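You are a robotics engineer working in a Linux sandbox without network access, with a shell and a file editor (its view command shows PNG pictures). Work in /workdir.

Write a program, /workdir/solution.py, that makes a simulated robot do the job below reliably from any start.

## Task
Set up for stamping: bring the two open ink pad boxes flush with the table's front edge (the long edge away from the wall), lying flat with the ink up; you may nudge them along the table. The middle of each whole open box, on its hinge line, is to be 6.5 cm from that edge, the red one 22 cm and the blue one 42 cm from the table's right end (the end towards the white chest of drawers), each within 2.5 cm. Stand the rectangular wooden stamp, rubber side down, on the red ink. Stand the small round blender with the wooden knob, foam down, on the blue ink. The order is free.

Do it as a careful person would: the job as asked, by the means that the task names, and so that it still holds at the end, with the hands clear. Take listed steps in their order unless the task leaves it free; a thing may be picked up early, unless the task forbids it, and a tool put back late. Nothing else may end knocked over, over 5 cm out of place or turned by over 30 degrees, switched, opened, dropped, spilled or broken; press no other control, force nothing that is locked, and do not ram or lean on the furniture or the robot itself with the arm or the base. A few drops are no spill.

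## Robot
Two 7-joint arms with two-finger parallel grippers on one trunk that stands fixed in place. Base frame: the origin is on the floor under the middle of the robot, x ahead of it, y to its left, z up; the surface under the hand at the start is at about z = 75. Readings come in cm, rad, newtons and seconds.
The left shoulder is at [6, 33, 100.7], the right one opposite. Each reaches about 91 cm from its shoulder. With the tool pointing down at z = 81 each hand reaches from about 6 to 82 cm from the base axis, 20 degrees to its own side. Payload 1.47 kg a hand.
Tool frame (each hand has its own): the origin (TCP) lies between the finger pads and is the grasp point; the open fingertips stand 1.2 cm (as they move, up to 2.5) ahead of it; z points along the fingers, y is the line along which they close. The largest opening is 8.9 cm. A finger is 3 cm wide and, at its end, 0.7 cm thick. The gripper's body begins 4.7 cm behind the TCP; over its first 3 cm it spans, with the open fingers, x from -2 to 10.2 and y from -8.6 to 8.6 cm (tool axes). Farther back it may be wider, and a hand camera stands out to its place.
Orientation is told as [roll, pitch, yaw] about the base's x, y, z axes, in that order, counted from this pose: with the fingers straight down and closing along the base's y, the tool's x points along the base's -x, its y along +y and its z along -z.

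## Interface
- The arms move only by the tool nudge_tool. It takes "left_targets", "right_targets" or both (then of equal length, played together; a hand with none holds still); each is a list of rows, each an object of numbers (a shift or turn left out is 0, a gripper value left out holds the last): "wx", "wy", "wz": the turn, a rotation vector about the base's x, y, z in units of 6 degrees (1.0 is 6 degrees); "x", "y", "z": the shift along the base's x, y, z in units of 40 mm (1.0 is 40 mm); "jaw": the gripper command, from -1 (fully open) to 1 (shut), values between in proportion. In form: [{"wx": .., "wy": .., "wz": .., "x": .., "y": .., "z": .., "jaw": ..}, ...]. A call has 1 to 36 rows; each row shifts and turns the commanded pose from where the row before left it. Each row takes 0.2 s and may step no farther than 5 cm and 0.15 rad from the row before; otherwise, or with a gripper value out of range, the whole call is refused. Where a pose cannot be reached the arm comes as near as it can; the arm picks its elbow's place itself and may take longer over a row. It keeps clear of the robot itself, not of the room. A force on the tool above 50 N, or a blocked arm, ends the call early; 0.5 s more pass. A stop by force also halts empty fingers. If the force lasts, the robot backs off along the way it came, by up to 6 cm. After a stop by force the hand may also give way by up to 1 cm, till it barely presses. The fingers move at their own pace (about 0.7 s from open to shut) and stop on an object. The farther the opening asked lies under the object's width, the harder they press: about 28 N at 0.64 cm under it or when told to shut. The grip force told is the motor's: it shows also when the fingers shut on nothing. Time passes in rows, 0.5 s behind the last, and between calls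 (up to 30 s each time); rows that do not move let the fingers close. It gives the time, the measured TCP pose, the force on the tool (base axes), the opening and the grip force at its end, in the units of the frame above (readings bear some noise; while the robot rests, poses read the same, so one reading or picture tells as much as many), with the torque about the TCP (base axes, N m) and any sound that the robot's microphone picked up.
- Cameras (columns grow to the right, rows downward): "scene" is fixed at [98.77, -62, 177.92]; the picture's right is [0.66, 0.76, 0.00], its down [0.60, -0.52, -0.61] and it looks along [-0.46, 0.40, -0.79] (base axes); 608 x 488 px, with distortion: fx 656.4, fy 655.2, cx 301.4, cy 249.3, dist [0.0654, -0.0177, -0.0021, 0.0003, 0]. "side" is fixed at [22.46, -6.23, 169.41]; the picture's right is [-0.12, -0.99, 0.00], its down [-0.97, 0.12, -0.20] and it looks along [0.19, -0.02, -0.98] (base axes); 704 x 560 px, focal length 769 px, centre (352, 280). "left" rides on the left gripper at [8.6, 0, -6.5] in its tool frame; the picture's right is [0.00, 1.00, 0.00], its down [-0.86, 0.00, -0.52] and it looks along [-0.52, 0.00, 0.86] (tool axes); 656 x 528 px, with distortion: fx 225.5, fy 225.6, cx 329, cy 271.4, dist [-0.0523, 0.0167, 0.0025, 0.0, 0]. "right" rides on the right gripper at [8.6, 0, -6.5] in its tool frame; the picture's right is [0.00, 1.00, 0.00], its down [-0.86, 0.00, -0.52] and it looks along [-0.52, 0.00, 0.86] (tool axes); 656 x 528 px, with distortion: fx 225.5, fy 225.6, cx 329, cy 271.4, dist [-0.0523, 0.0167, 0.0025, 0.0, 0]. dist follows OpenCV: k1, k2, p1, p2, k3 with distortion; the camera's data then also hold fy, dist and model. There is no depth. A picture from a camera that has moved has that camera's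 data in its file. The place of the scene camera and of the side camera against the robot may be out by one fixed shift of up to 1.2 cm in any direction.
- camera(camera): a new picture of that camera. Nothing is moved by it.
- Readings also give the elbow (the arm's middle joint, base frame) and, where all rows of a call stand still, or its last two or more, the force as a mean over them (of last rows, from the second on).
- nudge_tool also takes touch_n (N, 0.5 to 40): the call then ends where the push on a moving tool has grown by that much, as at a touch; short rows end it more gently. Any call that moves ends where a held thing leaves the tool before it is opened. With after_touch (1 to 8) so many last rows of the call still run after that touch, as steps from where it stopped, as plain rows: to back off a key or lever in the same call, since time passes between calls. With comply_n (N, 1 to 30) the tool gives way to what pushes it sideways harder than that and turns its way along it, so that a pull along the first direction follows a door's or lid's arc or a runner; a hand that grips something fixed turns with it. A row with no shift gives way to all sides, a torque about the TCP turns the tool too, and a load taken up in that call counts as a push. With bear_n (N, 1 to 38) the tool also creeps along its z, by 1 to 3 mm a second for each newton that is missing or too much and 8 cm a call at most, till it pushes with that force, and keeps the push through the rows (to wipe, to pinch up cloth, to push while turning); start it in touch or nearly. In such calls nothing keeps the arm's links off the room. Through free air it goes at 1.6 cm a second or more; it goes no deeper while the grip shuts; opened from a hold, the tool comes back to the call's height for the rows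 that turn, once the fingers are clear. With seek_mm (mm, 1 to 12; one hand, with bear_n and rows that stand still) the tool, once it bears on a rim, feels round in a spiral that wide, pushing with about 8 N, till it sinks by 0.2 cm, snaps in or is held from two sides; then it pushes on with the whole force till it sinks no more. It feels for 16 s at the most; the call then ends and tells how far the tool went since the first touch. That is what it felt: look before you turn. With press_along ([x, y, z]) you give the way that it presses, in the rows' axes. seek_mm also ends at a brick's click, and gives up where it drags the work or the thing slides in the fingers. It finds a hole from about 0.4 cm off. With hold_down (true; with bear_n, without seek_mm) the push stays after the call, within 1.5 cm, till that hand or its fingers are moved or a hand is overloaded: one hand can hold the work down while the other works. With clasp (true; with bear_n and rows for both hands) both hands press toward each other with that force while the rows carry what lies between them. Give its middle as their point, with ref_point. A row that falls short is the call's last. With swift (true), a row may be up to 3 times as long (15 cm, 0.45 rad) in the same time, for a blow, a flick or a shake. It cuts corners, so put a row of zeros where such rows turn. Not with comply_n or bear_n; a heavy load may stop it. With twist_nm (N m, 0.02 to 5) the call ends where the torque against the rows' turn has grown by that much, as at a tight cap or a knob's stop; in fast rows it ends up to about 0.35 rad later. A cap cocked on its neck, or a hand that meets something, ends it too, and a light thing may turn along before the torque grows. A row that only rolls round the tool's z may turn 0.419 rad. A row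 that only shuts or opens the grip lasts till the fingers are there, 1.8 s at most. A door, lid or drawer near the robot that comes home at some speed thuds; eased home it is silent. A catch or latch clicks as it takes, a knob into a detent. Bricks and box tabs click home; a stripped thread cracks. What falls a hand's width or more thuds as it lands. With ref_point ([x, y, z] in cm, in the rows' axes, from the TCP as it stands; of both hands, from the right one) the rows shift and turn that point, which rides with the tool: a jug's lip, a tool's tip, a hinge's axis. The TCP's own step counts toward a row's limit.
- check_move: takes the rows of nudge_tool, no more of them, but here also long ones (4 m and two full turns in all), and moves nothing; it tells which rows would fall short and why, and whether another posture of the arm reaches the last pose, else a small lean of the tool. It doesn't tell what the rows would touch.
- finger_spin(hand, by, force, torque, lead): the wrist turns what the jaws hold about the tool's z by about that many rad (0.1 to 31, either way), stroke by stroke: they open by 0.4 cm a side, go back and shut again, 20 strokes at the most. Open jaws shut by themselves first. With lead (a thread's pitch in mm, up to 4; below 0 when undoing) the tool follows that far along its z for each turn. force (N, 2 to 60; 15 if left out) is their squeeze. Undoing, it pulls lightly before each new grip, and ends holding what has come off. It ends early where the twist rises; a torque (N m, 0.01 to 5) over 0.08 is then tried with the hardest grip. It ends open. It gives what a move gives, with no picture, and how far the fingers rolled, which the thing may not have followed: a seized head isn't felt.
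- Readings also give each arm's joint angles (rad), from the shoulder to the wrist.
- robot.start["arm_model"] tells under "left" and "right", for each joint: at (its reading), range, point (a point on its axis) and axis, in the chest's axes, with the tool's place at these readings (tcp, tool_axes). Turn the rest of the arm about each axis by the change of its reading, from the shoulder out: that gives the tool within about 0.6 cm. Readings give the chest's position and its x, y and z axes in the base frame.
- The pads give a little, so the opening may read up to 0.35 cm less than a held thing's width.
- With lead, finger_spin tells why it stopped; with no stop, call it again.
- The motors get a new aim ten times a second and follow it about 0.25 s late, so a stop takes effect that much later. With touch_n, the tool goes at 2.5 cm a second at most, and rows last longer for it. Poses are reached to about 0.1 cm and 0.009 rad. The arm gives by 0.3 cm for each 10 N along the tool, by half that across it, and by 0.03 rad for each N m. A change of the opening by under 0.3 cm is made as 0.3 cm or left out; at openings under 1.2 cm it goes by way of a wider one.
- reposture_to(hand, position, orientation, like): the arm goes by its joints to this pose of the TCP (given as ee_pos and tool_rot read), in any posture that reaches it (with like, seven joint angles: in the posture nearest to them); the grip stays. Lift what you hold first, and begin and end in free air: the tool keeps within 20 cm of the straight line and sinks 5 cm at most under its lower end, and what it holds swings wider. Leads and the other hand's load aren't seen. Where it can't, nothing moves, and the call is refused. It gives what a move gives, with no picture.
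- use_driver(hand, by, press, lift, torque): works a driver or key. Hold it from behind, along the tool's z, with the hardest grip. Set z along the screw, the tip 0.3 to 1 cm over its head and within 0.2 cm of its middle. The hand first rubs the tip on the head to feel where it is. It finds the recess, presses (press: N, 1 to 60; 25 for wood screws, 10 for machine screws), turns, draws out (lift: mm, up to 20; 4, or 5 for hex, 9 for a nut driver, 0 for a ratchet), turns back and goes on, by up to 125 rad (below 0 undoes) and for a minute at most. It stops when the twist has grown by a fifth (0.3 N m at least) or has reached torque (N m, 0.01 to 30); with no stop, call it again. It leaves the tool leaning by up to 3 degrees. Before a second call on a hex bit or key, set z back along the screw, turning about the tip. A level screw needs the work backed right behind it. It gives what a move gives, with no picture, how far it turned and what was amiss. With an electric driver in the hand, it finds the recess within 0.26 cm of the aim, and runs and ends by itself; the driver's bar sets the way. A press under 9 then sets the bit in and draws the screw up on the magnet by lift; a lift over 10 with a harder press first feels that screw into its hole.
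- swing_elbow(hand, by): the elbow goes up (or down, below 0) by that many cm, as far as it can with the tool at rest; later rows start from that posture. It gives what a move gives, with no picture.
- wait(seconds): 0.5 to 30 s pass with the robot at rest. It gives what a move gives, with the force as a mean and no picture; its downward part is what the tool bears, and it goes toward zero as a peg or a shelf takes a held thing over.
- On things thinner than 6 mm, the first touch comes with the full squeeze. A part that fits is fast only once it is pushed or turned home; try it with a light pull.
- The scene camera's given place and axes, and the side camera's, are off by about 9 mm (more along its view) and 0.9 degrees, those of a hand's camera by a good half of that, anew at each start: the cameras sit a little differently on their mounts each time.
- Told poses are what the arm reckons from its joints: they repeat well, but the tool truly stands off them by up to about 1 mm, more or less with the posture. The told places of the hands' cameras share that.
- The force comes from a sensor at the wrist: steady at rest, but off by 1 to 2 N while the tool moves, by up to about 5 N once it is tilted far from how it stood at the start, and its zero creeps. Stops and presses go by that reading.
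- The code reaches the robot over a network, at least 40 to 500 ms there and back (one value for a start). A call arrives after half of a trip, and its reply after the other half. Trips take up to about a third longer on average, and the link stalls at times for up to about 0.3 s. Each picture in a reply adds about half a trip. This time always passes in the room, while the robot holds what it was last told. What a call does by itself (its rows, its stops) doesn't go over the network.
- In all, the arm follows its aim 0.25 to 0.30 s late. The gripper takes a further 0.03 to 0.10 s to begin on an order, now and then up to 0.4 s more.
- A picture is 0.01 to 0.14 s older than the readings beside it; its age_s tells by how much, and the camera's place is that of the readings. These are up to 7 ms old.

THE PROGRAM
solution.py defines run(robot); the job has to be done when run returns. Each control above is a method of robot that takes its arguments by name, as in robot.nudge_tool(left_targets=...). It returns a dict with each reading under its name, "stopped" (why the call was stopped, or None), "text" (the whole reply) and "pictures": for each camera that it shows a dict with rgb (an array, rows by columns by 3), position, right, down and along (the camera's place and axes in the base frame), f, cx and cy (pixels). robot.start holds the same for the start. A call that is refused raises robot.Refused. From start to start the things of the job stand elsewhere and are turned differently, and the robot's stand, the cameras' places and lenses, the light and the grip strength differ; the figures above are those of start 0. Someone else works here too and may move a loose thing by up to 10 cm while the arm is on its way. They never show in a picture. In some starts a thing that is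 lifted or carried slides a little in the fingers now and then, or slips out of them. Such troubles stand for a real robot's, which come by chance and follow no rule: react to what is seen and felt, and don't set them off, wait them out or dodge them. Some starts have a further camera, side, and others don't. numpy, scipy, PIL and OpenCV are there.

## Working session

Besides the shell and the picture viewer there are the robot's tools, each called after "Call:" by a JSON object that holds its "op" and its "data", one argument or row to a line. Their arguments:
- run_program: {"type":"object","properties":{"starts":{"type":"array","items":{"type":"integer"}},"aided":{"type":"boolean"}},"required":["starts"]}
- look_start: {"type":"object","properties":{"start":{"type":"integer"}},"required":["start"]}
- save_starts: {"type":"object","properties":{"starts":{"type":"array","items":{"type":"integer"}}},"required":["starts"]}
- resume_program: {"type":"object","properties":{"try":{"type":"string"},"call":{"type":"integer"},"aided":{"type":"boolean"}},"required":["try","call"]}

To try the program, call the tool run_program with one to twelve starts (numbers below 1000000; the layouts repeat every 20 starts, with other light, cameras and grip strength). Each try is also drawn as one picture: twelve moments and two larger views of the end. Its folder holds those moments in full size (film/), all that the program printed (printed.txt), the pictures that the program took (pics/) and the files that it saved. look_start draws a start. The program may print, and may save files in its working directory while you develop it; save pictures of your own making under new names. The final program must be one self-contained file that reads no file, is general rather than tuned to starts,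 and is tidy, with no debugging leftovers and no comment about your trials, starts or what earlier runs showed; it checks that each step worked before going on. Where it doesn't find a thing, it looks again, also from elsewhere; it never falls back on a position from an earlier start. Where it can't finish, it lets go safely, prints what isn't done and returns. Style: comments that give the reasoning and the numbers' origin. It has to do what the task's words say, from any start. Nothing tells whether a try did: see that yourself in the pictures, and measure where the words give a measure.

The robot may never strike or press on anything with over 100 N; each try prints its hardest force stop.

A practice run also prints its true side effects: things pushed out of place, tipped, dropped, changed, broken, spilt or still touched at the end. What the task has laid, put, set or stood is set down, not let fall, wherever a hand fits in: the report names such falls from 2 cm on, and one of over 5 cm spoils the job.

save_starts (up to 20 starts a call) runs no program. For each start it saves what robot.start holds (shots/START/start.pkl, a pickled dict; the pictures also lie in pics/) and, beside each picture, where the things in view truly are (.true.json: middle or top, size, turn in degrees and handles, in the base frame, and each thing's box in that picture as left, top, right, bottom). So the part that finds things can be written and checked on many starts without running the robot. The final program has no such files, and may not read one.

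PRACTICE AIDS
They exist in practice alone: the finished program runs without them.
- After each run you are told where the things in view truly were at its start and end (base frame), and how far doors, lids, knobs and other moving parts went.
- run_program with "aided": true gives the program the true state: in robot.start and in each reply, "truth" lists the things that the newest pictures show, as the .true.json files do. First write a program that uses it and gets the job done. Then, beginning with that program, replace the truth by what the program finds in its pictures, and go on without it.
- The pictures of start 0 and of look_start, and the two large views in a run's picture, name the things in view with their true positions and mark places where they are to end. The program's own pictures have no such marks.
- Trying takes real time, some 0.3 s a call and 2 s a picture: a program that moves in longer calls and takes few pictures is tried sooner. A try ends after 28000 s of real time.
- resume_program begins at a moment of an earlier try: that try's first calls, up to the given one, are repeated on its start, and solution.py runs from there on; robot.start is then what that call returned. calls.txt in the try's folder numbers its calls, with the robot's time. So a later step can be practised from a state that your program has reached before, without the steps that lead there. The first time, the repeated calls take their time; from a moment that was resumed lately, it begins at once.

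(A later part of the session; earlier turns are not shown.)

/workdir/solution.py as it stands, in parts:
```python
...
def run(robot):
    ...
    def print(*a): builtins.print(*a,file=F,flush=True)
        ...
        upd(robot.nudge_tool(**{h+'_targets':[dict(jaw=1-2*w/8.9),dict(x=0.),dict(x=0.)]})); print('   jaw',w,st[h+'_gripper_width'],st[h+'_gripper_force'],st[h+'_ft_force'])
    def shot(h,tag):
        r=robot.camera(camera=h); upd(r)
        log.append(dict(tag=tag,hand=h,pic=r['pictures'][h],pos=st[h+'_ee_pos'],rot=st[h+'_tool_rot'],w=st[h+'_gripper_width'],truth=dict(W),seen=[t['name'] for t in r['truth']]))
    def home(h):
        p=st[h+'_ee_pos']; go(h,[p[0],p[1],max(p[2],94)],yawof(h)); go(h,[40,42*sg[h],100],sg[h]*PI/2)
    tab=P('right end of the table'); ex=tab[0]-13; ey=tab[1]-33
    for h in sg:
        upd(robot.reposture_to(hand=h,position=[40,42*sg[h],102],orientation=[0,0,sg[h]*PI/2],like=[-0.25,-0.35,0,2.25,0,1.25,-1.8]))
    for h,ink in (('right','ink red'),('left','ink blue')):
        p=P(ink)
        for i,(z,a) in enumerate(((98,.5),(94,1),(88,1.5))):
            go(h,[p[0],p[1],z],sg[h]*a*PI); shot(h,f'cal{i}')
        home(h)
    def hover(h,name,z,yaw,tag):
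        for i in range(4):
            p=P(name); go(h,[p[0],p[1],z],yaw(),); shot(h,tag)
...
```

Call:
{"op": "run_program", "data": {
  "starts": [22,23,24,25,26,27,28,29,30],
  "aided": true
}}

```text
start 22: the program ran to its end; ended at 156 s after 100 calls; force stops 0; side effects: none; picture: runs/004_start22/film.png
truly, at the start (base frame, cm): ink pad middle [59.3, 0.0, 75.8], turned -90.0 degrees; right end of the table top [55.0, -10.0, 75.0], turned -90.0 degrees; ink pad middle [60.0, -15.0, 75.8], turned -90.0 degrees; wooden block stamp middle [63.1, -25.1, 76.2], turned 80.0 degrees; ink red top [56.4, -15.0, 76.4], turned -90.0 degrees; foam ink blender middle [45.4, 20.1, 78.0], turned -43.0 degrees; ink blue top [55.7, 0.0, 76.4], turned -90.0 degrees; bone folder middle [79.0, 2.5, 75.3], turned -6.0 degrees; kraft gift tag middle [76.0, -5.5, 75.0], turned -90.0 degrees
truly, at the end (base frame, cm): ink pad middle [48.9, -1.1, 75.8], turned -90.0 degrees; right end of the table top [55.0, -10.0, 75.0], turned -90.0 degrees; ink pad middle [49.0, -21.0, 75.8], turned -90.0 degrees; wooden block stamp middle [45.3, -21.1, 77.6], turned 90.0 degrees; ink red top [45.4, -21.0, 76.4], turned -90.0 degrees; foam ink blender middle [45.3, -1.2, 79.4], turned -42.0 degrees; ink blue top [45.3, -1.1, 76.4], turned -90.0 degrees; tea-stained ribbon middle [69.9, 45.0, 75.1], its own corners [[69.5, 82.4, 75.2], [69.5, 7.8, 75.0], [70.8, 7.8, 75.2], [70.8, 82.3, 75.3]], 100% lying open; punched card dot middle [70.0, -34.0, 75.0], turned 110.0 degrees; punched card dot middle [72.5, -32.5, 75.0], turned -90.0 degrees; punched card dot middle [73.8, -38.4, 75.0], turned 70.0 degrees; punched card dot middle [74.8, -35.0, 75.0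], turned -50.0 degrees; punched card dot middle [75.4, -30.8, 75.0], turned 30.0 degrees

start 23: the program ran to its end; ended at 148 s after 98 calls; force stops 0; side effects: none; picture: runs/004_start23/film.png
truly, at the start (base frame, cm): ink pad middle [58.7, 5.8, 75.8], turned -90.0 degrees; right end of the table top [55.0, -5.0, 75.0], turned -90.0 degrees; ink pad middle [60.8, -13.3, 75.8], turned -90.0 degrees; wooden block stamp middle [55.5, -35.6, 76.2], turned -106.0 degrees; ink red top [57.2, -13.3, 76.4], turned -90.0 degrees; foam ink blender middle [53.5, 18.4, 78.0], turned 4.0 degrees; ink blue top [55.1, 5.8, 76.4], turned -90.0 degrees; bone folder middle [79.0, 7.5, 75.3], turned -6.0 degrees; kraft gift tag middle [76.0, -0.5, 75.0], turned -90.0 degrees
truly, at the end (base frame, cm): ink pad middle [48.9, 4.0, 75.8], turned -90.0 degrees; right end of the table top [55.0, -5.0, 75.0], turned -90.0 degrees; ink pad middle [48.9, -16.0, 75.8], turned -90.0 degrees; wooden block stamp middle [45.4, -16.1, 77.6], turned -90.0 degrees; ink red top [45.3, -16.1, 76.4], turned -90.0 degrees; foam ink blender middle [45.3, 4.1, 79.4], turned 3.0 degrees; ink blue top [45.3, 4.0, 76.4], turned -90.0 degrees; tea-stained ribbon middle [69.9, 50.0, 75.1], its own corners [[69.5, 87.4, 75.2], [69.5, 12.8, 75.0], [70.8, 12.8, 75.2], [70.8, 87.3, 75.3]], 100% lying open; punched card dot middle [70.0, -29.0, 75.0], turned 110.0 degrees; punched card dot middle [71.2, -31.2, 75.0], turned -10.0 degrees; punched card dot middle [73.8, -33.4, 75.0], turned 70.0 degrees; punched card dot middle [72.5, -27.5, 75.0], turned -90.0 degrees; punched card dot middle [74.8, -30.0, 75.0], turned -50.0 degrees

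start 24: the program ran to its end; ended at 174 s after 98 calls; force stops 0; side effects: none; picture: runs/004_start24/film.png
truly, at the start (base frame, cm): ink pad middle [67.8, -0.9, 75.8], turned -90.0 degrees; right end of the table top [60.0, -10.0, 75.0], turned -90.0 degrees; ink pad middle [65.4, -19.9, 75.8], turned -90.0 degrees; wooden block stamp middle [60.7, -31.9, 76.2], turned 17.0 degrees; ink red top [61.8, -19.9, 76.4], turned -90.0 degrees; foam ink blender middle [55.3, 13.8, 78.0], turned 177.0 degrees; ink blue top [64.2, -0.9, 76.4], turned -90.0 degrees
truly, at the end (base frame, cm): ink pad middle [53.9, -1.0, 75.8], turned -90.0 degrees; right end of the table top [60.0, -10.0, 75.0], turned -90.0 degrees; ink pad middle [53.9, -21.1, 75.8], turned -90.0 degrees; wooden block stamp middle [50.4, -21.2, 77.6], turned 90.0 degrees; ink red top [50.3, -21.1, 76.4], turned -90.0 degrees; foam ink blender middle [50.3, -1.0, 79.4], turned 178.0 degrees; ink blue top [50.3, -1.0, 76.4], turned -90.0 degrees; tea-stained ribbon middle [74.9, 45.0, 75.1], its own corners [[74.5, 82.4, 75.2], [74.5, 7.8, 75.0], [75.8, 7.8, 75.2], [75.8, 82.3, 75.3]], 100% lying open; punched card dot middle [75.0, -34.0, 75.0], turned 110.0 degrees

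start 25: the program ran to its end; ended at 166 s after 100 calls; force stops 0; side effects: none; picture: runs/004_start25/film.png
truly, at the start (base frame, cm): ink pad middle [59.7, 7.9, 75.8], turned -90.0 degrees; right end of the table top [55.0, -5.0, 75.0], turned -90.0 degrees; ink pad middle [60.2, -12.5, 75.8], turned -90.0 degrees; wooden block stamp middle [55.0, -27.3, 76.2], turned 89.0 degrees; ink red top [56.6, -12.5, 76.4], turned -90.0 degrees; foam ink blender middle [54.5, 17.3, 78.0], turned -159.0 degrees; ink blue top [56.1, 7.9, 76.4], turned -90.0 degrees; white gift tag middle [76.0, -18.5, 75.0], turned -90.0 degrees; cream gift tag middle [76.0, -9.5, 75.0], turned -90.0 degrees
truly, at the end (base frame, cm): ink pad middle [48.9, 4.0, 75.8], turned -90.0 degrees; right end of the table top [55.0, -5.0, 75.0], turned -90.0 degrees; ink pad middle [48.9, -16.0, 75.8], turned -90.0 degrees; wooden block stamp middle [45.4, -16.0, 77.6], turned 90.0 degrees; ink red top [45.3, -16.0, 76.4], turned -90.0 degrees; foam ink blender middle [45.2, 3.9, 79.4], turned -159.0 degrees; ink blue top [45.3, 4.0, 76.4], turned -90.0 degrees; tea-stained ribbon middle [69.9, 50.0, 75.1], its own corners [[69.5, 87.4, 75.2], [69.5, 12.8, 75.0], [70.8, 12.8, 75.2], [70.8, 87.3, 75.3]], 100% lying open; punched card dot middle [70.0, -29.0, 75.0], turned 110.0 degrees; punched card dot middle [71.2, -31.2, 75.0], turned -10.0 degrees; punched card dot middle [73.8, -33.4, 75.0], turned 70.0 degrees; punched card dot middle [72.5, -27.5, 75.0], turned -90.0 degrees; punched card dot middle [74.8, -30.0, 75.0], turned -50.0 degrees

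start 26: the program ran to its end; ended at 157 s after 98 calls; force stops 0; side effects: none; picture: runs/004_start26/film.png
truly, at the start (base frame, cm): ink pad middle [61.1, -2.3, 75.8], turned -90.0 degrees; right end of the table top [55.0, -10.0, 75.0], turned -90.0 degrees; ink pad middle [60.6, -20.2, 75.8], turned -90.0 degrees; wooden block stamp middle [60.9, -33.6, 76.2], turned -16.0 degrees; ink red top [57.0, -20.2, 76.4], turned -90.0 degrees; foam ink blender middle [56.3, 13.5, 78.0], turned 13.0 degrees; ink blue top [57.5, -2.3, 76.4], turned -90.0 degrees; white gift tag middle [76.0, -23.5, 75.0], turned -90.0 degrees; cream gift tag middle [76.0, -14.5, 75.0], turned -90.0 degrees; kraft gift tag middle [76.0, -5.5, 75.0], turned -90.0 degrees
truly, at the end (base frame, cm): ink pad middle [48.9, -1.0, 75.8], turned -90.0 degrees; right end of the table top [55.0, -10.0, 75.0], turned -90.0 degrees; ink pad middle [48.9, -21.0, 75.8], turned -90.0 degrees; wooden block stamp middle [45.3, -21.0, 77.6], turned 90.0 degrees; ink red top [45.3, -21.0, 76.4], turned -90.0 degrees; foam ink blender middle [45.3, -1.1, 79.4], turned 13.0 degrees; ink blue top [45.3, -1.0, 76.4], turned -90.0 degrees; tea-stained ribbon middle [69.9, 45.0, 75.1], its own corners [[69.4, 82.4, 75.2], [69.5, 7.8, 75.0], [70.8, 7.8, 75.2], [70.8, 82.4, 75.3]], 100% lying open; punched card dot middle [70.0, -34.0, 75.0], turned 110.0 degrees; punched card dot middle [71.2, -36.2, 75.0], turned -10.0 degrees; punched card dot middle [72.5, -32.5, 75.0], turned -90.0 degrees; punched card dot middle [74.8, -35.0, 75.0], turned -50.0 degrees; punched card dot middle [75.4, -30.8, 75.0], turned 30.0 degrees

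start 27: the program ran to its end; ended at 175 s after 98 calls; force stops 0; side effects: none; picture: runs/004_start27/film.png
truly, at the start (base frame, cm): ink pad middle [53.3, 2.5, 75.8], turned -90.0 degrees; right end of the table top [50.0, -5.0, 75.0], turned -90.0 degrees; ink pad middle [53.4, -13.3, 75.8], turned -90.0 degrees; wooden block stamp middle [55.1, -25.2, 76.2], turned 24.0 degrees; ink red top [49.8, -13.3, 76.4], turned -90.0 degrees; foam ink blender middle [61.5, 19.0, 78.0], turned -2.0 degrees; ink blue top [49.7, 2.5, 76.4], turned -90.0 degrees; bone folder middle [74.0, 7.5, 75.3], turned -6.0 degrees; kraft gift tag middle [71.0, -0.5, 75.0], turned -90.0 degrees; cream gift tag middle [71.0, -9.5, 75.0], turned -90.0 degrees
truly, at the end (base frame, cm): ink pad middle [43.9, 3.9, 75.8], turned -90.0 degrees; right end of the table top [50.0, -5.0, 75.0], turned -90.0 degrees; ink pad middle [43.9, -16.0, 75.8], turned -90.0 degrees; wooden block stamp middle [40.3, -16.0, 77.6], turned 90.0 degrees; ink red top [40.3, -16.0, 76.4], turned -90.0 degrees; foam ink blender middle [40.4, 4.0, 79.4], turned -2.0 degrees; ink blue top [40.3, 4.0, 76.4], turned -90.0 degrees; tea-stained ribbon middle [64.9, 50.0, 75.1], its own corners [[64.5, 87.4, 75.2], [64.5, 12.8, 75.0], [65.8, 12.8, 75.2], [65.8, 87.3, 75.3]], 100% lying open; punched card dot middle [65.0, -29.0, 75.0], turned 110.0 degrees; punched card dot middle [66.2, -31.2, 75.0], turned -10.0 degrees; punched card dot middle [68.8, -33.4, 75.0], turned 70.0 degrees; punched card dot middle [67.5, -27.5, 75.0], turned -90.0 degrees; punched card dot middle [69.8, -30.0, 75.0], turned -50.0 degrees; punched card dot middle [70.4, -25.8, 75.0], turned 30.0 degrees

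start 28: the program ran to its end; ended at 161 s after 98 calls; force stops 0; side effects: none; picture: runs/004_start28/film.png
truly, at the start (base frame, cm): ink pad middle [59.7, -0.5, 75.8], turned -90.0 degrees; right end of the table top [55.0, -10.0, 75.0], turned -90.0 degrees; ink pad middle [62.3, -18.9, 75.8], turned -90.0 degrees; wooden block stamp middle [63.1, -32.3, 76.2], turned -157.0 degrees; ink red top [58.7, -18.9, 76.4], turned -90.0 degrees; foam ink blender middle [47.2, 13.5, 78.0], turned -41.0 degrees; ink blue top [56.1, -0.5, 76.4], turned -90.0 degrees; bone folder middle [79.0, 2.5, 75.3], turned -6.0 degrees; kraft gift tag middle [76.0, -5.5, 75.0], turned -90.0 degrees; white gift tag middle [76.0, -23.5, 75.0], turned -90.0 degrees
truly, at the end (base frame, cm): ink pad middle [48.9, -1.0, 75.8], turned -90.0 degrees; right end of the table top [55.0, -10.0, 75.0], turned -90.0 degrees; ink pad middle [48.9, -21.0, 75.8], turned -90.0 degrees; wooden block stamp middle [45.3, -21.0, 77.6], turned -90.0 degrees; ink red top [45.3, -21.0, 76.4], turned -90.0 degrees; foam ink blender middle [45.3, -1.1, 79.4], turned -41.0 degrees; ink blue top [45.3, -1.0, 76.4], turned -90.0 degrees; tea-stained ribbon middle [69.9, 45.0, 75.1], its own corners [[69.5, 82.4, 75.2], [69.5, 7.8, 75.0], [70.8, 7.8, 75.2], [70.8, 82.3, 75.3]], 100% lying open; punched card dot middle [70.0, -34.0, 75.0], turned 110.0 degrees; punched card dot middle [71.2, -36.2, 75.0], turned -10.0 degrees; punched card dot middle [72.5, -32.5, 75.0], turned -90.0 degrees; punched card dot middle [73.8, -38.4, 75.0], turned 70.0 degrees; punched card dot middle [74.8, -35.0, 75.0], turned -50.0 degrees; punched card dot middle [75.4, -30.8, 75.0], turned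 30.0 degrees

start 29: the program ran to its end; ended at 164 s after 98 calls; force stops 0; side effects: none; picture: runs/004_start29/film.png
truly, at the start (base frame, cm): ink pad middle [60.2, 12.2, 75.8], turned -90.0 degrees; right end of the table top [55.0, -5.0, 75.0], turned -90.0 degrees; ink pad middle [56.5, -14.2, 75.8], turned -90.0 degrees; wooden block stamp middle [60.3, -26.1, 76.2], turned -46.0 degrees; ink red top [52.9, -14.2, 76.4], turned -90.0 degrees; foam ink blender middle [46.6, 21.2, 78.0], turned 167.0 degrees; ink blue top [56.6, 12.2, 76.4], turned -90.0 degrees; bone folder middle [79.0, 7.5, 75.3], turned -6.0 degrees; kraft gift tag middle [76.0, -0.5, 75.0], turned -90.0 degrees
truly, at the end (base frame, cm): ink pad middle [48.9, 4.0, 75.8], turned -90.0 degrees; right end of the table top [55.0, -5.0, 75.0], turned -90.0 degrees; ink pad middle [48.9, -16.0, 75.8], turned -90.0 degrees; wooden block stamp middle [45.3, -16.1, 77.6], turned -90.0 degrees; ink red top [45.3, -16.0, 76.4], turned -90.0 degrees; foam ink blender middle [45.3, 4.1, 79.4], turned 167.0 degrees; ink blue top [45.3, 4.0, 76.4], turned -90.0 degrees; tea-stained ribbon middle [69.9, 50.0, 75.1], its own corners [[69.5, 87.4, 75.2], [69.5, 12.8, 75.0], [70.8, 12.8, 75.2], [70.8, 87.3, 75.3]], 100% lying open; punched card dot middle [70.0, -29.0, 75.0], turned 110.0 degrees; punched card dot middle [71.2, -31.2, 75.0], turned -10.0 degrees; punched card dot middle [73.8, -33.4, 75.0], turned 70.0 degrees; punched card dot middle [72.5, -27.5, 75.0], turned -90.0 degrees; punched card dot middle [74.8, -30.0, 75.0], turned -50.0 degrees

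start 30: the program ran to its end; ended at 160 s after 98 calls; force stops 0; side effects: none; picture: runs/004_start30/film.png
truly, at the start (base frame, cm): ink pad middle [63.4, 14.6, 75.8], turned -90.0 degrees; right end of the table top [60.0, -5.0, 75.0], turned -90.0 degrees; ink pad middle [64.7, -14.0, 75.8], turned -90.0 degrees; wooden block stamp middle [66.8, -29.3, 76.2], turned -166.0 degrees; ink red top [61.1, -14.0, 76.4], turned -90.0 degrees; foam ink blender middle [49.3, 24.8, 78.0], turned -32.0 degrees; ink blue top [59.8, 14.6, 76.4], turned -90.0 degrees
truly, at the end (base frame, cm): ink pad middle [53.9, 4.0, 75.8], turned -90.0 degrees; right end of the table top [60.0, -5.0, 75.0], turned -90.0 degrees; ink pad middle [53.0, -15.6, 75.8], turned -93.0 degrees; wooden block stamp middle [50.3, -16.7, 77.6], turned -90.0 degrees; ink red top [49.4, -15.4, 76.4], turned -93.0 degrees; foam ink blender middle [50.4, 3.9, 79.4], turned -32.0 degrees; ink blue top [50.3, 4.0, 76.4], turned -90.0 degrees; tea-stained ribbon middle [74.9, 50.0, 75.1], its own corners [[74.5, 87.4, 75.2], [74.5, 12.8, 75.0], [75.8, 12.8, 75.2], [75.8, 87.3, 75.3]], 100% lying open; punched card dot middle [75.0, -29.0, 75.0], turned 110.0 degrees
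```

```bash
cd /workdir; for s in 22 25; do echo == $s; grep -E "MOVED|BOX|TOOL" runs/004_start$s/dbg.txt | cut -c1-120|head -12; done; echo; cat runs/004_start30/dbg.txt | cut -c1-150; for s in 23 24 26 27 28 29; do grep -E "tilt|MOVED (foam|wood)" runs/004_start$s/dbg.txt | awk '{printf "%s ", $NF}'; echo; done
```

```text
== 22
BOX ink red
   MOVED ink red [56.4, -15.0, 76.4] -90.0 -> [50.8, -12.0, 76.4] -91.0 None
   MOVED ink red [50.9, -12.0, 76.4] -91.0 -> [45.3, -12.1, 76.4] -90.0 None
   MOVED ink red [45.3, -12.1, 76.4] -90.0 -> [45.4, -21.0, 76.4] -90.0 None
BOX ink blue
   MOVED ink blue [55.8, 0.1, 76.4] -90.0 -> [45.2, 0.0, 76.5] -90.0 None
   MOVED ink blue [45.2, 0.0, 76.5] -90.0 -> [45.3, -1.1, 76.5] -90.0 None
TOOL wooden block stamp
   MOVED wooden block stamp [63.1, -25.1, 76.2] 80.0 -> [63.1, -25.2, 78.6] 80.0 0
   MOVED wooden block stamp [63.1, -25.2, 78.6] 80.0 -> [45.3, -21.1, 78.7] 90.0 0
   MOVED wooden block stamp [45.3, -21.1, 78.7] 90.0 -> [45.3, -21.1, 77.6] 90.0 0
TOOL foam ink blender
== 25
BOX ink red
   MOVED ink red [56.6, -12.5, 76.4] -90.0 -> [45.3, -12.6, 76.4] -90.0 None
   MOVED ink red [45.3, -12.6, 76.4] -90.0 -> [45.3, -16.0, 76.4] -90.0 None
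BOX ink blue
   MOVED ink blue [56.2, 7.9, 76.4] -90.0 -> [45.3, 7.9, 76.4] -90.0 None
   MOVED ink blue [45.3, 7.9, 76.4] -90.0 -> [45.3, 4.0, 76.4] -90.0 None
TOOL wooden block stamp
   MOVED wooden block stamp [55.0, -27.3, 76.2] 89.0 -> [48.4, -29.0, 76.2] 99.0 0
   MOVED wooden block stamp [48.4, -29.0, 76.2] 99.0 -> [48.4, -29.1, 78.7] 99.0 1
   MOVED wooden block stamp [48.4, -29.1, 78.6] 99.0 -> [45.3, -16.0, 78.8] 90.0 0
   MOVED wooden block stamp [45.3, -16.0, 78.8] 90.0 -> [45.4, -16.0, 77.6] 90.0 0
TOOL foam ink blender

BOX ink red
   go right [61.31, -14.07, 77.27] [ 61.3 -14.   77.2] F [-0.8, 0.2, 0.3] w 8.88 
   jaw 6.7 7.59 20.2 [-0.8, 0.3, 0.2]
   MOVED ink red [61.2, -14.0, 76.4] -90.0 -> [50.2, -13.9, 76.4] -90.0 None
  F [0.1, 0.2, 3.3] 7.59
   MOVED ink red [50.2, -13.9, 76.4] -90.0 -> [50.3, -15.8, 76.4] -90.0 None
   jaw 8.9 8.88 0.1 [-0.3, 0.4, 0.3]
 result [0.  0.2 0. ] -90.0
BOX ink blue
   go left [59.96, 14.62, 77.17] [60.  14.6 77.2] F [0.2, 0.0, 0.2] w 8.88 
   jaw 6.7 7.59 20.6 [0.3, 0.1, 0.2]
   MOVED ink blue [59.8, 14.6, 76.4] -90.0 -> [50.3, 14.6, 76.4] -90.0 None
  F [0.0, -0.1, 0.1] 7.59
   MOVED ink blue [50.3, 14.6, 76.4] -90.0 -> [50.3, 4.0, 76.4] -90.0 None
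   jaw 8.9 8.88 0.0 [-0.2, 0.2, -0.2]
 result [0. 0. 0.] -90.0
TOOL wooden block stamp
   jaw 5.6 5.61 0.1 [-0.5, 0.3, 0.0]
   go right [66.83, -29.25, 78.06] [ 66.8 -29.3  78.1] F [-0.5, -0.1, 0.1] w 5.61 
   jaw 2.5 3.21 23.3 [-0.7, 0.1, 0.0]
   MOVED wooden block stamp [66.8, -29.2, 76.2] -166.0 -> [66.8, -29.3, 78.8] -166.0 0
   MOVED wooden block stamp [66.8, -29.3, 78.8] -166.0 -> [50.3, -16.7, 77.8] -90.0 0
   MOVED ink red [50.3, -15.8, 76.4] -90.0 -> [49.4, -15.4, 76.4] -93.0 None
   w 3.21 [-0.4, 0.1, 0.0]
   STOP stopped in row 4 (right hand): the force on the tool changed by as much as was asked; the commanded pose now lies on the row's line, as far al
   go right [50.3, -15.76, 80.53] [ 50.3 -15.8  79.1] F [-0.5, 0.1, 0.4] w 3.21 [0.522, 0.271, -0.154, 2.217, 0.07, 0.656, -1.25]
   jaw 5.6 5.61 0.0 [-0.5, 0.0, 0.0]
 result [ 0.9 -1.3  1.2] -90.0 0
TOOL foam ink blender
   jaw 5.6 5.61 0.0 [0.1, 0.1, 0.0]
   go left [49.23, 24.84, 80.28] [49.3 24.8 80.3] F [0.0, -0.1, -0.1] w 5.61 
   jaw 1.4000000000000001 2.37 19.6 [0.2, 0.1, 0.2]
   MOVED foam ink blender [49.3, 24.8, 78.1] -32.0 -> [49.4, 24.8, 80.6] -32.0 1
   MOVED foam ink blender [49.4, 24.8, 80.6] -32.0 -> [50.4, 3.9, 80.7] -32.0 0
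   w 2.37 [0.2, 0.2, -0.1]
   MOVED foam ink blender [50.4, 3.9, 80.7] -32.0 -> [50.4, 3.9, 79.5] -32.0 0
   STOP stopped in row 17 (left hand): the force on the tool changed by as much as was asked; the commanded pose now lies on the row's line, as far al
   go left [50.37, 3.95, 81.69] [50.3  4.  81.3] F [-0.1, 0.4, 0.4] w 2.37 
   jaw 5.6 5.61 0.1 [-0.1, 0.1, 0.0]
 result [ 0.1 -0.1  3. ] -32.0 0
1 1 0 1 1 1 1 0 
0 0 0 0 1 0 
0 1 0 0 1 0 
0 1 0 1 1 0 0 
0 0 1 0 0 1 0 
0 0 0 0 0 0 
```

```bash
cd /workdir; cp solution.py aided_v1.py; mkdir -p dev; cat > dev/p1.py <<'E'
import cv2
import numpy as np
from scipy.optimize import least_squares
from scipy.spatial.transform import Rotation

TABLE_Z=75.0; INK_Z=76.4; INK_SIZE=np.array([5.8,9.6])
TOOL_DOWN=np.diag([-1.,1.,-1.])
def turn2(a):
    return np.array([[np.cos(a),-np.sin(a)],[np.sin(a),np.cos(a)]])
def tip_reach(width):
    return 5.5*np.cos(np.arcsin((width/2-0.9)/5.5))-3.0
class View:
    def __init__(self,picture,mount=None,tool=None):
        self.rgb=picture['rgb']
        self.told_place=np.array(picture['position'],float)
        axes=np.column_stack([picture[k] for k in ('right','down','along')])
        self.told_axes=Rotation.from_matrix(axes).as_matrix()
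        self.matrix=np.array([[picture['f'],0,picture['cx']],[0,picture.get('fy',picture['f']),picture['cy']],[0,0,1.]])
        self.dist=np.array(picture.get('dist',np.zeros(5)),float)
        self.mount=np.zeros(6) if mount is None else mount
        self.free=np.ones(self.rgb.shape[:2],np.uint8)
        if tool is not None: self.hide_gripper(*tool)
    def pose(self,mount=None):
        m=self.mount if mount is None else mount
        return self.told_place+self.told_axes@m[:3], self.told_axes@Rotation.from_rotvec(m[3:]).as_matrix()
    def project(self,points):
        place,axes=self.pose()
        q=(np.asarray(points,float)-place)@axes
        depth=np.maximum(q[...,2],1e-3)
        x,y=np.clip(q[...,0]/depth,-3,3),np.clip(q[...,1]/depth,-3,3)
        k1,k2,p1,p2,k3=self.dist
        r2=x*x+y*y
        gain=1+r2*(k1+r2*(k2+r2*k3))
        u=x*gain+2*p1*x*y+p2*(r2+2*x*x); v=y*gain+p1*(r2+2*y*y)+2*p2*x*y
        uv=np.stack([u,v],-1)*np.diag(self.matrix)[:2]+self.matrix[:2,2]
        uv[(q[...,2]<0.5)|(r2>4)]=-1e4
        return uv
    def rays(self,pixels):
        flat=cv2.undistortPoints(np.asarray(pixels,float).reshape(-1,1,2),self.matrix,self.dist).reshape(-1,2)
        return np.column_stack([flat,np.ones(len(flat))])
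    def land(self,rays,z,mount=None):
        place,axes=self.pose(mount)
        d=rays@axes.T
        return place[:2]+d[:,:2]*((z-place[2])/np.minimum(d[:,2],-1e-3))[:,None]
    def hide_gripper(self,place,axes,width):
        half,tip=width/2,tip_reach(width)
        parts=[[(x,s*y,z) for x in (-2.1,2.1) for y,z in ((half-.5,tip+.6),(half+1.3,tip+.6),(half-.5,-4.7),(half+4.5,-2.5),(9.5,-4.7))] for s in (-1,1)]
        parts.append([(x,y,z) for x in (-3,4.) for y in (-9.5,9.5) for z in (-3.9,-7)])
        for part in parts:
            corners=np.array(part)
            mix=np.linspace(0,1,12)[:,None,None,None]
            pts=(corners[:,None]*mix+corners[None]*(1-mix)).reshape(-1,3)
            uv=self.project(place+pts@axes.T); uv=uv[uv[:,0]>-1e3]
            if len(uv): cv2.fillConvexPoly(self.free,cv2.convexHull(uv.astype(np.int32)),0)
    def sample(self,image,points):
        uv=self.project(points).astype(np.float32)
        return cv2.remap(image,uv,None,cv2.INTER_LINEAR),cv2.remap(self.free,uv,None,cv2.INTER_NEAREST)>0

def rect_distance(points,pose,size=INK_SIZE):
    local=(points-pose[:2])@turn2(pose[2])
    return (np.abs(local)-size/2).max(axis=1)

def ink_outline(view,colour):
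    rgb=cv2.GaussianBlur(view.rgb.astype(np.float32),(0,0),0.7)
    r,g,b=rgb[...,0],rgb[...,1],rgb[...,2]
    if colour=='red':
        strength=r-np.maximum(g,b); mask=(strength>0.42*r)&(strength>15)&(g-b<0.25*(r-b))
    else:
        strength=b-r; mask=(strength>0.25*b)&(strength>12)&(b>g*1.08)
    n,lab,stats,mid=cv2.connectedComponentsWithStats(cv2.morphologyEx(mask.astype(np.uint8),cv2.MORPH_OPEN,np.ones((3,3))))
    best=None
    for i in range(1,n):
        x,y,w,h,area=stats[i]
        if area<60: continue
        x0,y0=max(x-6,0),max(y-6,0); win=np.s_[y0:y+h+6,x0:x+w+6]
        own=lab[win]==i
        level=np.median(strength[win][own])
        near=cv2.dilate(own.astype(np.uint8),np.ones((5,5)))
        big=cv2.resize(strength[win],None,fx=4,fy=4,interpolation=cv2.INTER_CUBIC)>level/2
        big&=cv2.resize(near,None,fx=4,fy=4,interpolation=cv2.INTER_NEAREST)>0
        cs=cv2.findContours(big.astype(np.uint8),cv2.RETR_EXTERNAL,cv2.CHAIN_APPROX_NONE)[0]
        c=max(cs,key=len)[:,0]
        px=(c[::max(1,len(c)//240)]+.5)/4-.5+(x0,y0)
        rays=view.rays(px); pts=view.land(rays,INK_Z)
        (cx,cy),(a,b_),ang=cv2.minAreaRect(pts.astype(np.float32))
        if a>b_: a,b_,ang=b_,a,ang+90
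        if not(4.6<a<7.2 and 8<b_<11.3): continue
        pose=np.array([cx,cy,(np.radians(ang)+np.pi/2)%np.pi-np.pi/2])
        clear=cv2.erode(view.free,np.ones((5,5)),borderValue=0)
        ij=np.clip(np.round(px).astype(int),0,np.array(clear.shape[::-1])-1)
        keep=(clear[ij[:,1],ij[:,0]]>0)&(rect_distance(pts,pose,np.array([a,b_]))>-.45)
        if keep.sum()<.5*len(keep): continue
        fit=least_squares(lambda p:rect_distance(pts[keep],p[:3],INK_SIZE*p[3]),np.r_[pose,1],loss='soft_l1',f_scale=.05)
        err=np.median(np.abs(fit.fun))
        if best is None or err<best[0]: best=(err,fit.x,rays[keep])
    return best

def calibrate(sights,freez=False):
    # sights: (view, hand, thing, rays, pose)
    hands=sorted({s[1] for s in sights}); things=sorted({s[2] for s in sights})
    x0=np.r_[np.zeros(6*len(hands)),np.concatenate([np.mean([s[4][:3] for s in sights if s[2]==t],0) for t in things]),INK_SIZE]
    sig=np.tile([.5,.5,.5,.01,.01,.01],len(hands))
    def res(x):
        m=x[:6*len(hands)].reshape(-1,6); p=x[6*len(hands):-2].reshape(-1,3)
        out=[]
        for v,h,t,rays,_ in sights:
            out.append(rect_distance(v.land(rays,INK_Z,m[hands.index(h)]),p[things.index(t)],x[-2:])*np.sqrt(8/len(rays))/.05)
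        return np.concatenate(out+[m.ravel()/sig,(x[-2:]-INK_SIZE)/.1])
    f=least_squares(res,x0,x_scale='jac')
    f=least_squares(res,f.x,x_scale='jac',loss='soft_l1',f_scale=.5)
    x=f.x
    return dict(zip(hands,x[:6*len(hands)].reshape(-1,6))),dict(zip(things,x[6*len(hands):-2].reshape(-1,3))),x[-2:],np.sqrt(np.mean(f.fun**2))
E
cat > dev/data.py <<'E'
import pickle,glob,cv2,numpy as np
from scipy.spatial.transform import Rotation
def load(d,View,mounts=None):
    L=pickle.load(open(d+'/log.pkl','rb'))
    mounts=mounts or {'left':np.zeros(6),'right':np.zeros(6)}
    for l in L:
        l['pic']['rgb']=cv2.imdecode(l['pic']['rgb'],-1)
        ax=Rotation.from_euler('xyz',l['rot']).as_matrix()@np.diag([-1.,1,-1])
        l['view']=View(l['pic'],mounts[l['hand']],(np.array(l['pos']),ax,l['w']))
    return L,mounts
DIRS=sorted(glob.glob('/workdir/runs/00[345]_start*'))
E
cat > dev/t1.py <<'E'
from p1 import *; from data import *
import time
np.set_printoptions(precision=2,suppress=True,linewidth=200)
M={}
for d in DIRS:
    L,mounts=load(d,View); t0=time.time()
    S=[]
    for l in L:
        if l['tag'].startswith('cal'):
            for c in ('red','blue'):
                o=ink_outline(l['view'],c)
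                if o: S.append((l['view'],l['hand'],c,o[2],o[1]))
    m,p,size,rms=calibrate(S)
    for h in m: mounts[h][:]=m[h]
    M[d]=m
    T=L[0]['truth']
    print(d[-7:],len(S),[np.r_[m[h][:3],np.degrees(m[h][3:])] for h in m],size,round(rms,2),[p[c][:2]-T['ink '+c]['top'][:2] for c in p],round(time.time()-t0,1))
    out=[]
    for l in L:
        if l['tag'] in('boxhigh','boxlow','boxdown','boxcheck','toolcheck','final'):
            c='red' if l['hand']=='right' else 'blue'
            o=ink_outline(l['view'],c); t=l['truth']['ink '+c]
            out.append(l['tag'][3:6]+(' none' if o is None else ' %.2f'%np.linalg.norm(o[1][:2]-t['top'][:2])))
    print('    ',' '.join(out))
pickle.dump(M,open('mounts.pkl','wb'))
E
cd dev; python3 t1.py
```

```text
_start0 10 [array([-0.28,  0.52,  0.55, -0.33,  0.36,  0.11]), array([ 0.59,  0.09, -0.27,  0.18, -0.19,  0.22])] [6.15 9.91] 0.13 [array([-0.02, -0.02]), array([-0.09, -0.08])] 0.2
     hig 0.15 low 0.18 dow 0.31 che 0.11 hig 0.05 low 0.04 dow 0.09 che 0.02 lch 0.13 lch 0.05
_start1 12 [array([-0.18,  0.22,  0.07,  0.3 ,  0.17, -0.03]), array([ 0.23,  0.39, -0.8 , -0.28,  0.23, -0.25])] [6.19 9.93] 0.14 [array([-0.12, -0.08]), array([-0.09, -0.09])] 0.2
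     hig 0.09 low 0.07 dow 0.05 che 0.09 hig 0.14 low 0.15 dow 0.18 che 0.13 lch 0.10 lch 0.14
start22 12 [array([ 0.3 ,  0.42, -0.28, -0.65, -0.11, -0.23]), array([ 0.05, -0.55, -0.47,  0.27, -0.3 , -0.46])] [6.14 9.88] 0.12 [array([-0.08, -0.01]), array([-0.16,  0.02])] 0.2
     hig 0.17 low 0.15 low 0.09 dow 0.10 che 0.10 hig 0.08 low 0.14 dow 0.12 che 0.06 lch 0.19 lch 0.07 al 0.15 al 0.05
start23 10 [array([ 0.29,  0.61, -0.9 ,  0.08, -0.39,  0.37]), array([ 0.58, -0.5 , -0.31, -0.25, -0.  ,  1.09])] [6.1  9.83] 0.13 [array([-0.03,  0.01]), array([-0.14,  0.13])] 0.2
     hig 0.18 low 0.20 dow 0.20 che 0.20 hig 0.08 low 0.10 dow 0.16 che 0.04 lch 0.22 lch 0.02 al 0.24 al 0.11
start24 10 [array([ 0.89,  0.06, -0.09, -0.06,  0.36, -0.22]), array([-0.06, -0.08, -0.76,  0.  ,  0.84, -0.08])] [6.13 9.86] 0.14 [array([-0.03, -0.02]), array([0.  , 0.04])] 0.2
     hig 0.04 low 0.10 dow 0.13 che 0.12 hig 0.08 low 0.09 dow 0.10 che 0.07 lch 0.02 lch 0.05 al 0.11 al 0.02
start25 10 [array([ 0.2 , -0.01, -0.58, -0.45,  0.1 ,  0.14]), array([ 0.05,  0.49, -0.83, -0.04,  0.6 ,  0.47])] [6.14 9.86] 0.13 [array([-0.13, -0.  ]), array([-0.13,  0.05])] 0.1
     hig 0.15 low 0.18 dow 0.22 che 0.13 hig 0.14 low 0.22 dow 0.20 che 0.12 lch 0.16 lch 0.09 al 0.12 al 0.12
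start26 10 [array([ 0.25,  0.26, -1.12, -0.05, -0.48,  0.31]), array([ 0.73,  0.39, -0.23, -0.6 , -0.39, -0.29])] [6.17 9.93] 0.15 [array([-0.04, -0.04]), array([-0.12, -0.08])] 0.1
     hig 0.18 low 0.24 dow 0.38 che 0.21 hig 0.05 low 0.05 dow 0.05 che 0.04 lch 0.22 lch 0.04 al 0.16 al 0.03
start27 11 [array([ 0.14,  0.07,  1.02, -0.61,  0.21, -0.4 ]), array([-0.13,  0.3 , -0.36,  0.22,  0.08,  0.03])] [6.15 9.87] 0.13 [array([-0.1,  0.1]), array([-0.12,  0.16])] 0.2
     hig 0.14 low 0.13 dow 0.11 che 0.10 hig 0.12 low 0.07 dow 0.10 che 0.08 lch 0.10 lch 0.12 al 0.14 al 0.02
start28 10 [array([ 0.05, -0.02, -0.48, -0.06, -0.08, -0.26]), array([ 0.31,  0.58,  1.17, -0.41, -0.12,  0.54])] [6.16 9.89] 0.14 [array([-0.08,  0.02]), array([-0.14,  0.05])] 0.1
     hig 0.15 low 0.12 dow 0.23 che 0.12 hig 0.11 low 0.10 dow 0.08 che 0.06 lch 0.13 lch 0.06 al 0.10 al 0.03
start29 8 [array([-0.33,  0.21, -0.47, -0.1 , -0.28, -0.46]), array([ 0.61,  0.46, -0.49,  0.01,  0.08,  0.5 ])] [6.15 9.87] 0.14 [array([-0.03,  0.  ]), array([-0.05,  0.09])] 0.1
     hig 0.08 low 0.08 dow 0.11 che 0.07 hig 0.03 low 0.06 dow 0.05 che 0.06 lch 0.08 lch 0.08 al 0.12 al 0.05
start30 8 [array([-0.19,  0.39,  0.24, -0.27, -0.31, -0.1 ]), array([-0.05,  0.2 , -0.12, -0.36, -0.21, -0.29])] [6.16 9.9 ] 0.14 [array([-0.03, -0.07]), array([ 0.01, -0.05])] 0.1
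     hig 0.10 low 0.12 dow 0.15 che 0.08 hig 0.06 low 0.14 dow 0.16 che 0.09 lch 0.09 lch 0.08 al 0.18 al 0.13
```

```bash
cd /workdir/dev; sed -i 's/INK_SIZE=np.array(\[5.8,9.6\])/INK_SIZE=np.array([6.15,9.9])/' p1.py; python3 t1.py | grep -v hig | cut -c1-10,100-220 | head -4; cat > t2.py <<'E'
from p1 import *; from data import *
M=pickle.load(open('mounts.pkl','rb'))
def woodness(rgb):
    l=np.log(cv2.GaussianBlur(rgb.astype('f4'),(0,0),.8)+4)
    return (l[...,0]+l[...,1])/2-l[...,2], l[...,0]-l[...,1]
rows=[]
for d,tags in ((DIRS[4],('cal1','toollow','toolcheck')),(DIRS[7],('cal1','tooldown','toolover'))):
    L,_=load(d,View,M[d])
    for h in ('right','left'):
        row=[]
        for t in tags:
            l=[l for l in L if l['tag']==t and l['hand']==h][0]
            y,r=woodness(l['view'].rgb)
            im=l['view'].rgb[...,::-1].copy()
            c=cv2.findContours(l['view'].free,cv2.RETR_LIST,cv2.CHAIN_APPROX_NONE)[0]; cv2.drawContours(im,c,-1,(0,255,0),1)
            ym=cv2.applyColorMap(np.clip(y*300,0,255).astype('u1'),cv2.COLORMAP_TURBO)
            sl=np.s_[30:430,:] if t=='cal1' else np.s_[130:530,178:478]
            row+= [im[sl],ym[sl]] if t!='cal1' else [ym[sl]]
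        rows.append(np.hstack(row))
cv2.imwrite('../v/z.jpg',np.vstack(rows))
E
python3 t2.py
```

```text
_start0 100.19,  0.22])] [6.15 9.91] 0.09 [array([-0.02, -0.02]), array([-0.09, -0.08])] 0.2
_start1 120.23, -0.25])] [6.19 9.93] 0.1 [array([-0.12, -0.08]), array([-0.09, -0.09])] 0.2
start22 120.3 , -0.46])] [6.14 9.88] 0.09 [array([-0.08, -0.01]), array([-0.16,  0.02])] 0.2
start23 100.01,  1.09])] [6.11 9.83] 0.11 [array([-0.03,  0.01]), array([-0.14,  0.13])] 0.2Traceback (most recent call last):
  File "/workdir/dev/t2.py", line 19, in <module>
    rows.append(np.hstack(row))
                ~~~~~~~~~^^^^^
    return _nx.concatenate(arrs, 1, dtype=dtype, casting=casting)
           ~~~~~~~~~~~~~~~^^^^^^^^^^^^^^^^^^^^^^^^^^^^^^^^^^^^^^^
ValueError: all the input array dimensions except for the concatenation axis must match exactly, but along dimension 0, the array at index 0 has size 400 and the array at index 1 has size 398
```

View /workdir/v/z.jpg

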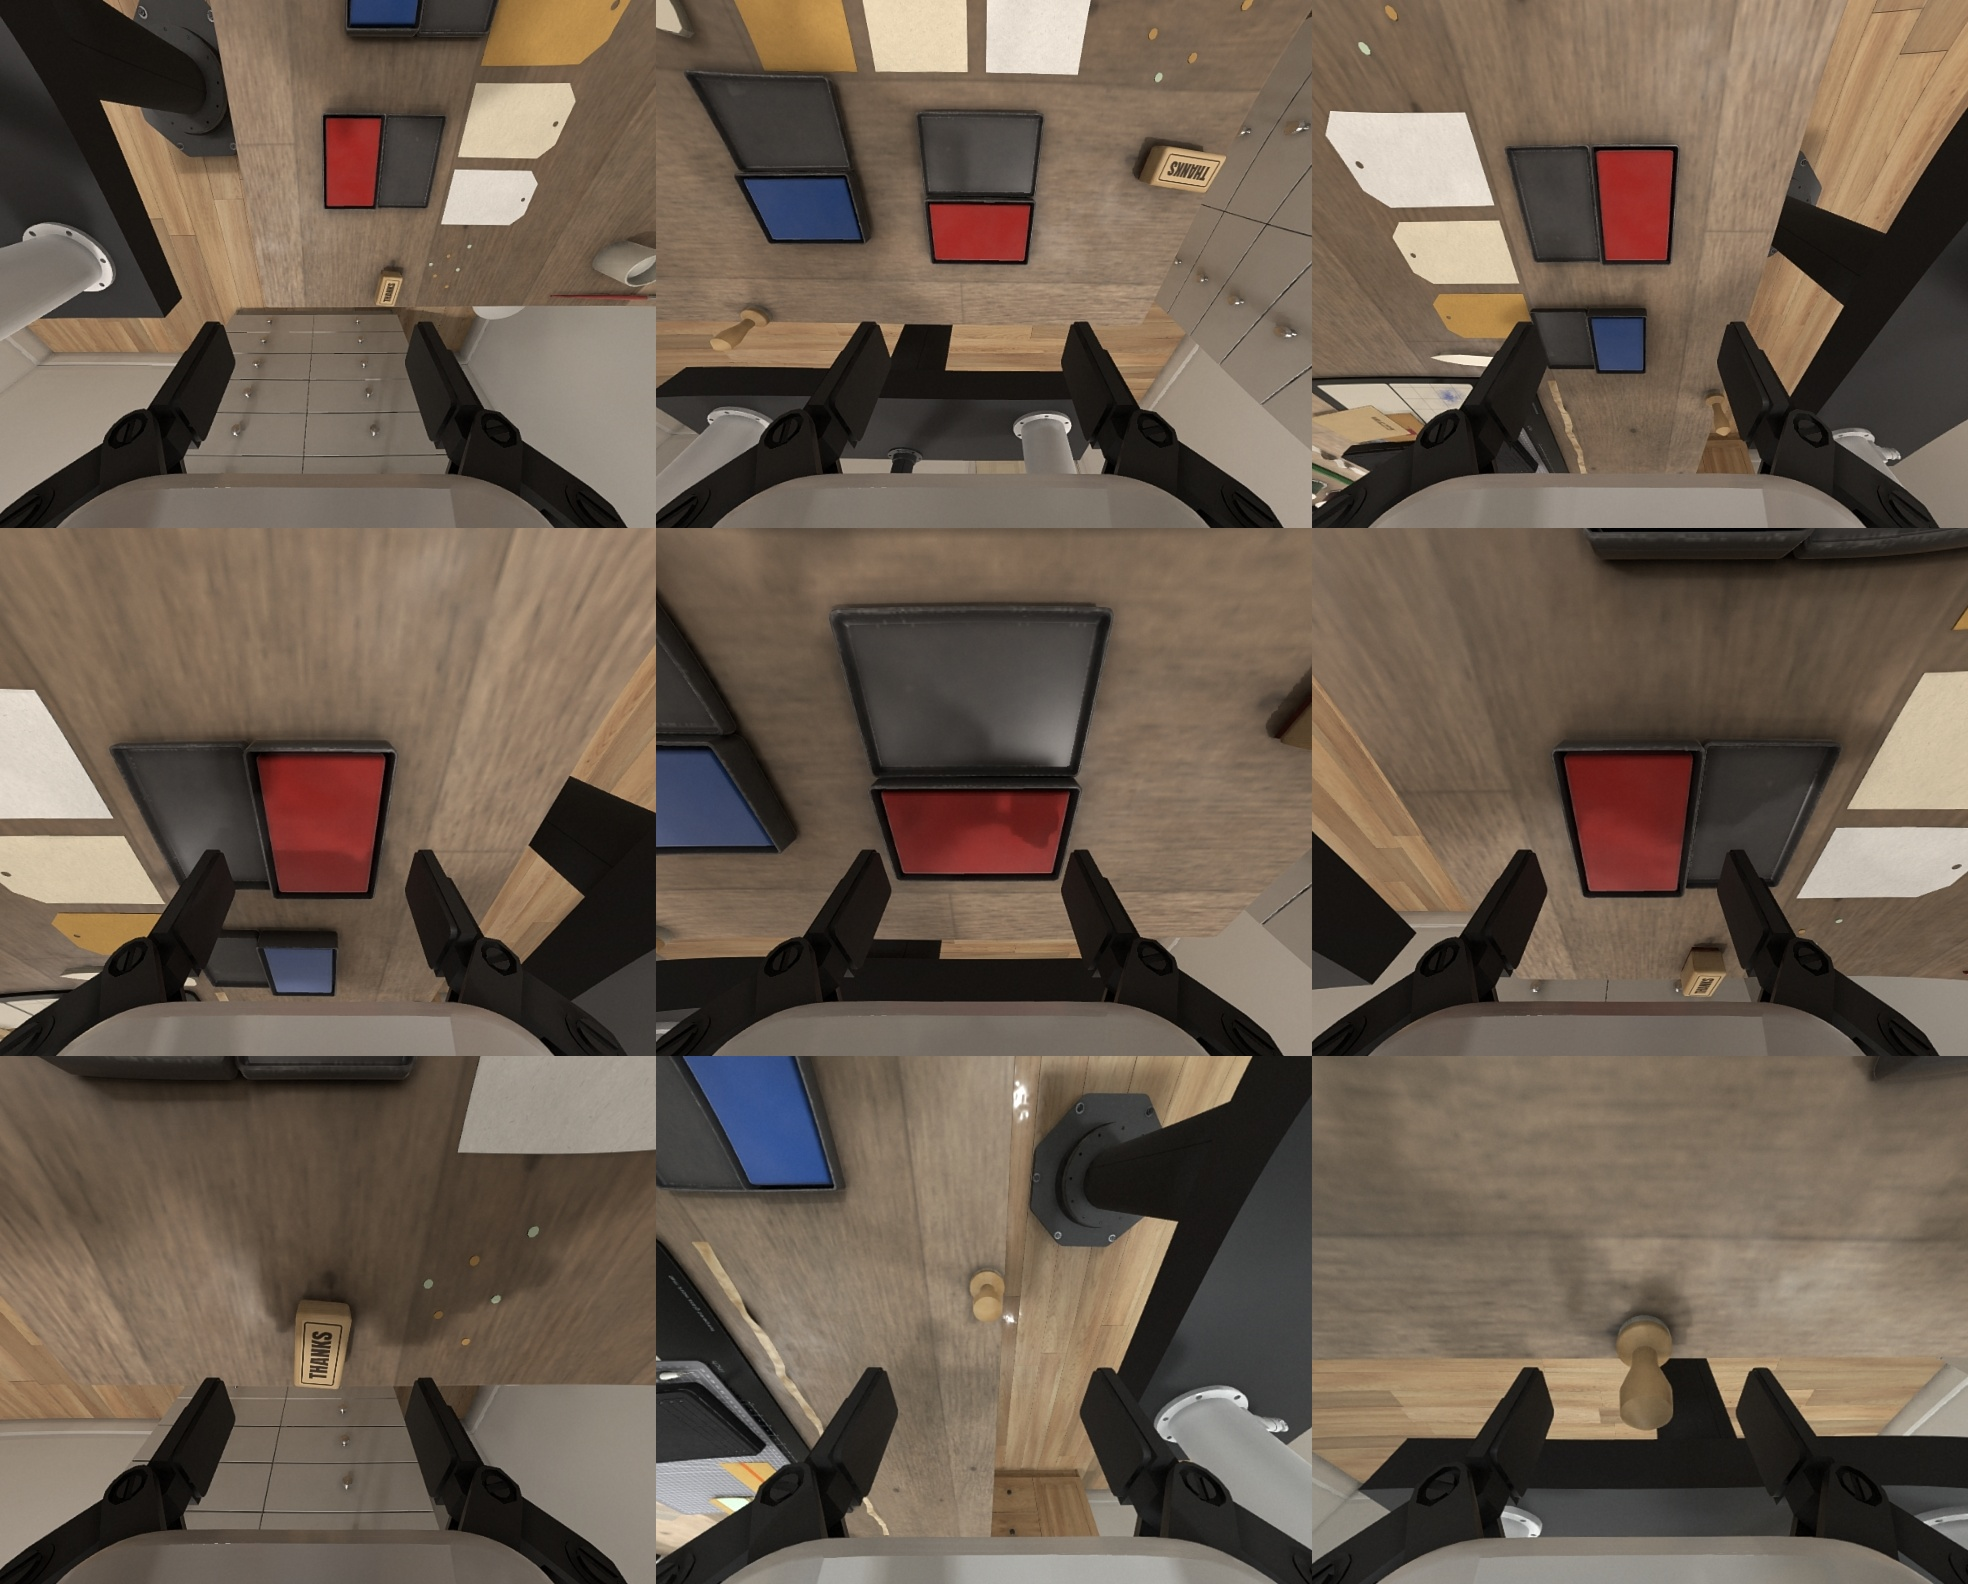

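```bash
cd /workdir/dev; sed -i 's/130:530/128:528/; s#../v/z.jpg#../v/w.jpg#' t2.py; sed -i 's/np.vstack(rows))/cv2.resize(np.vstack(rows),None,fx=.8,fy=.8,interpolation=cv2.INTER_AREA))/' t2.py; python3 t2.py && echo ok
```

```text
ok
```

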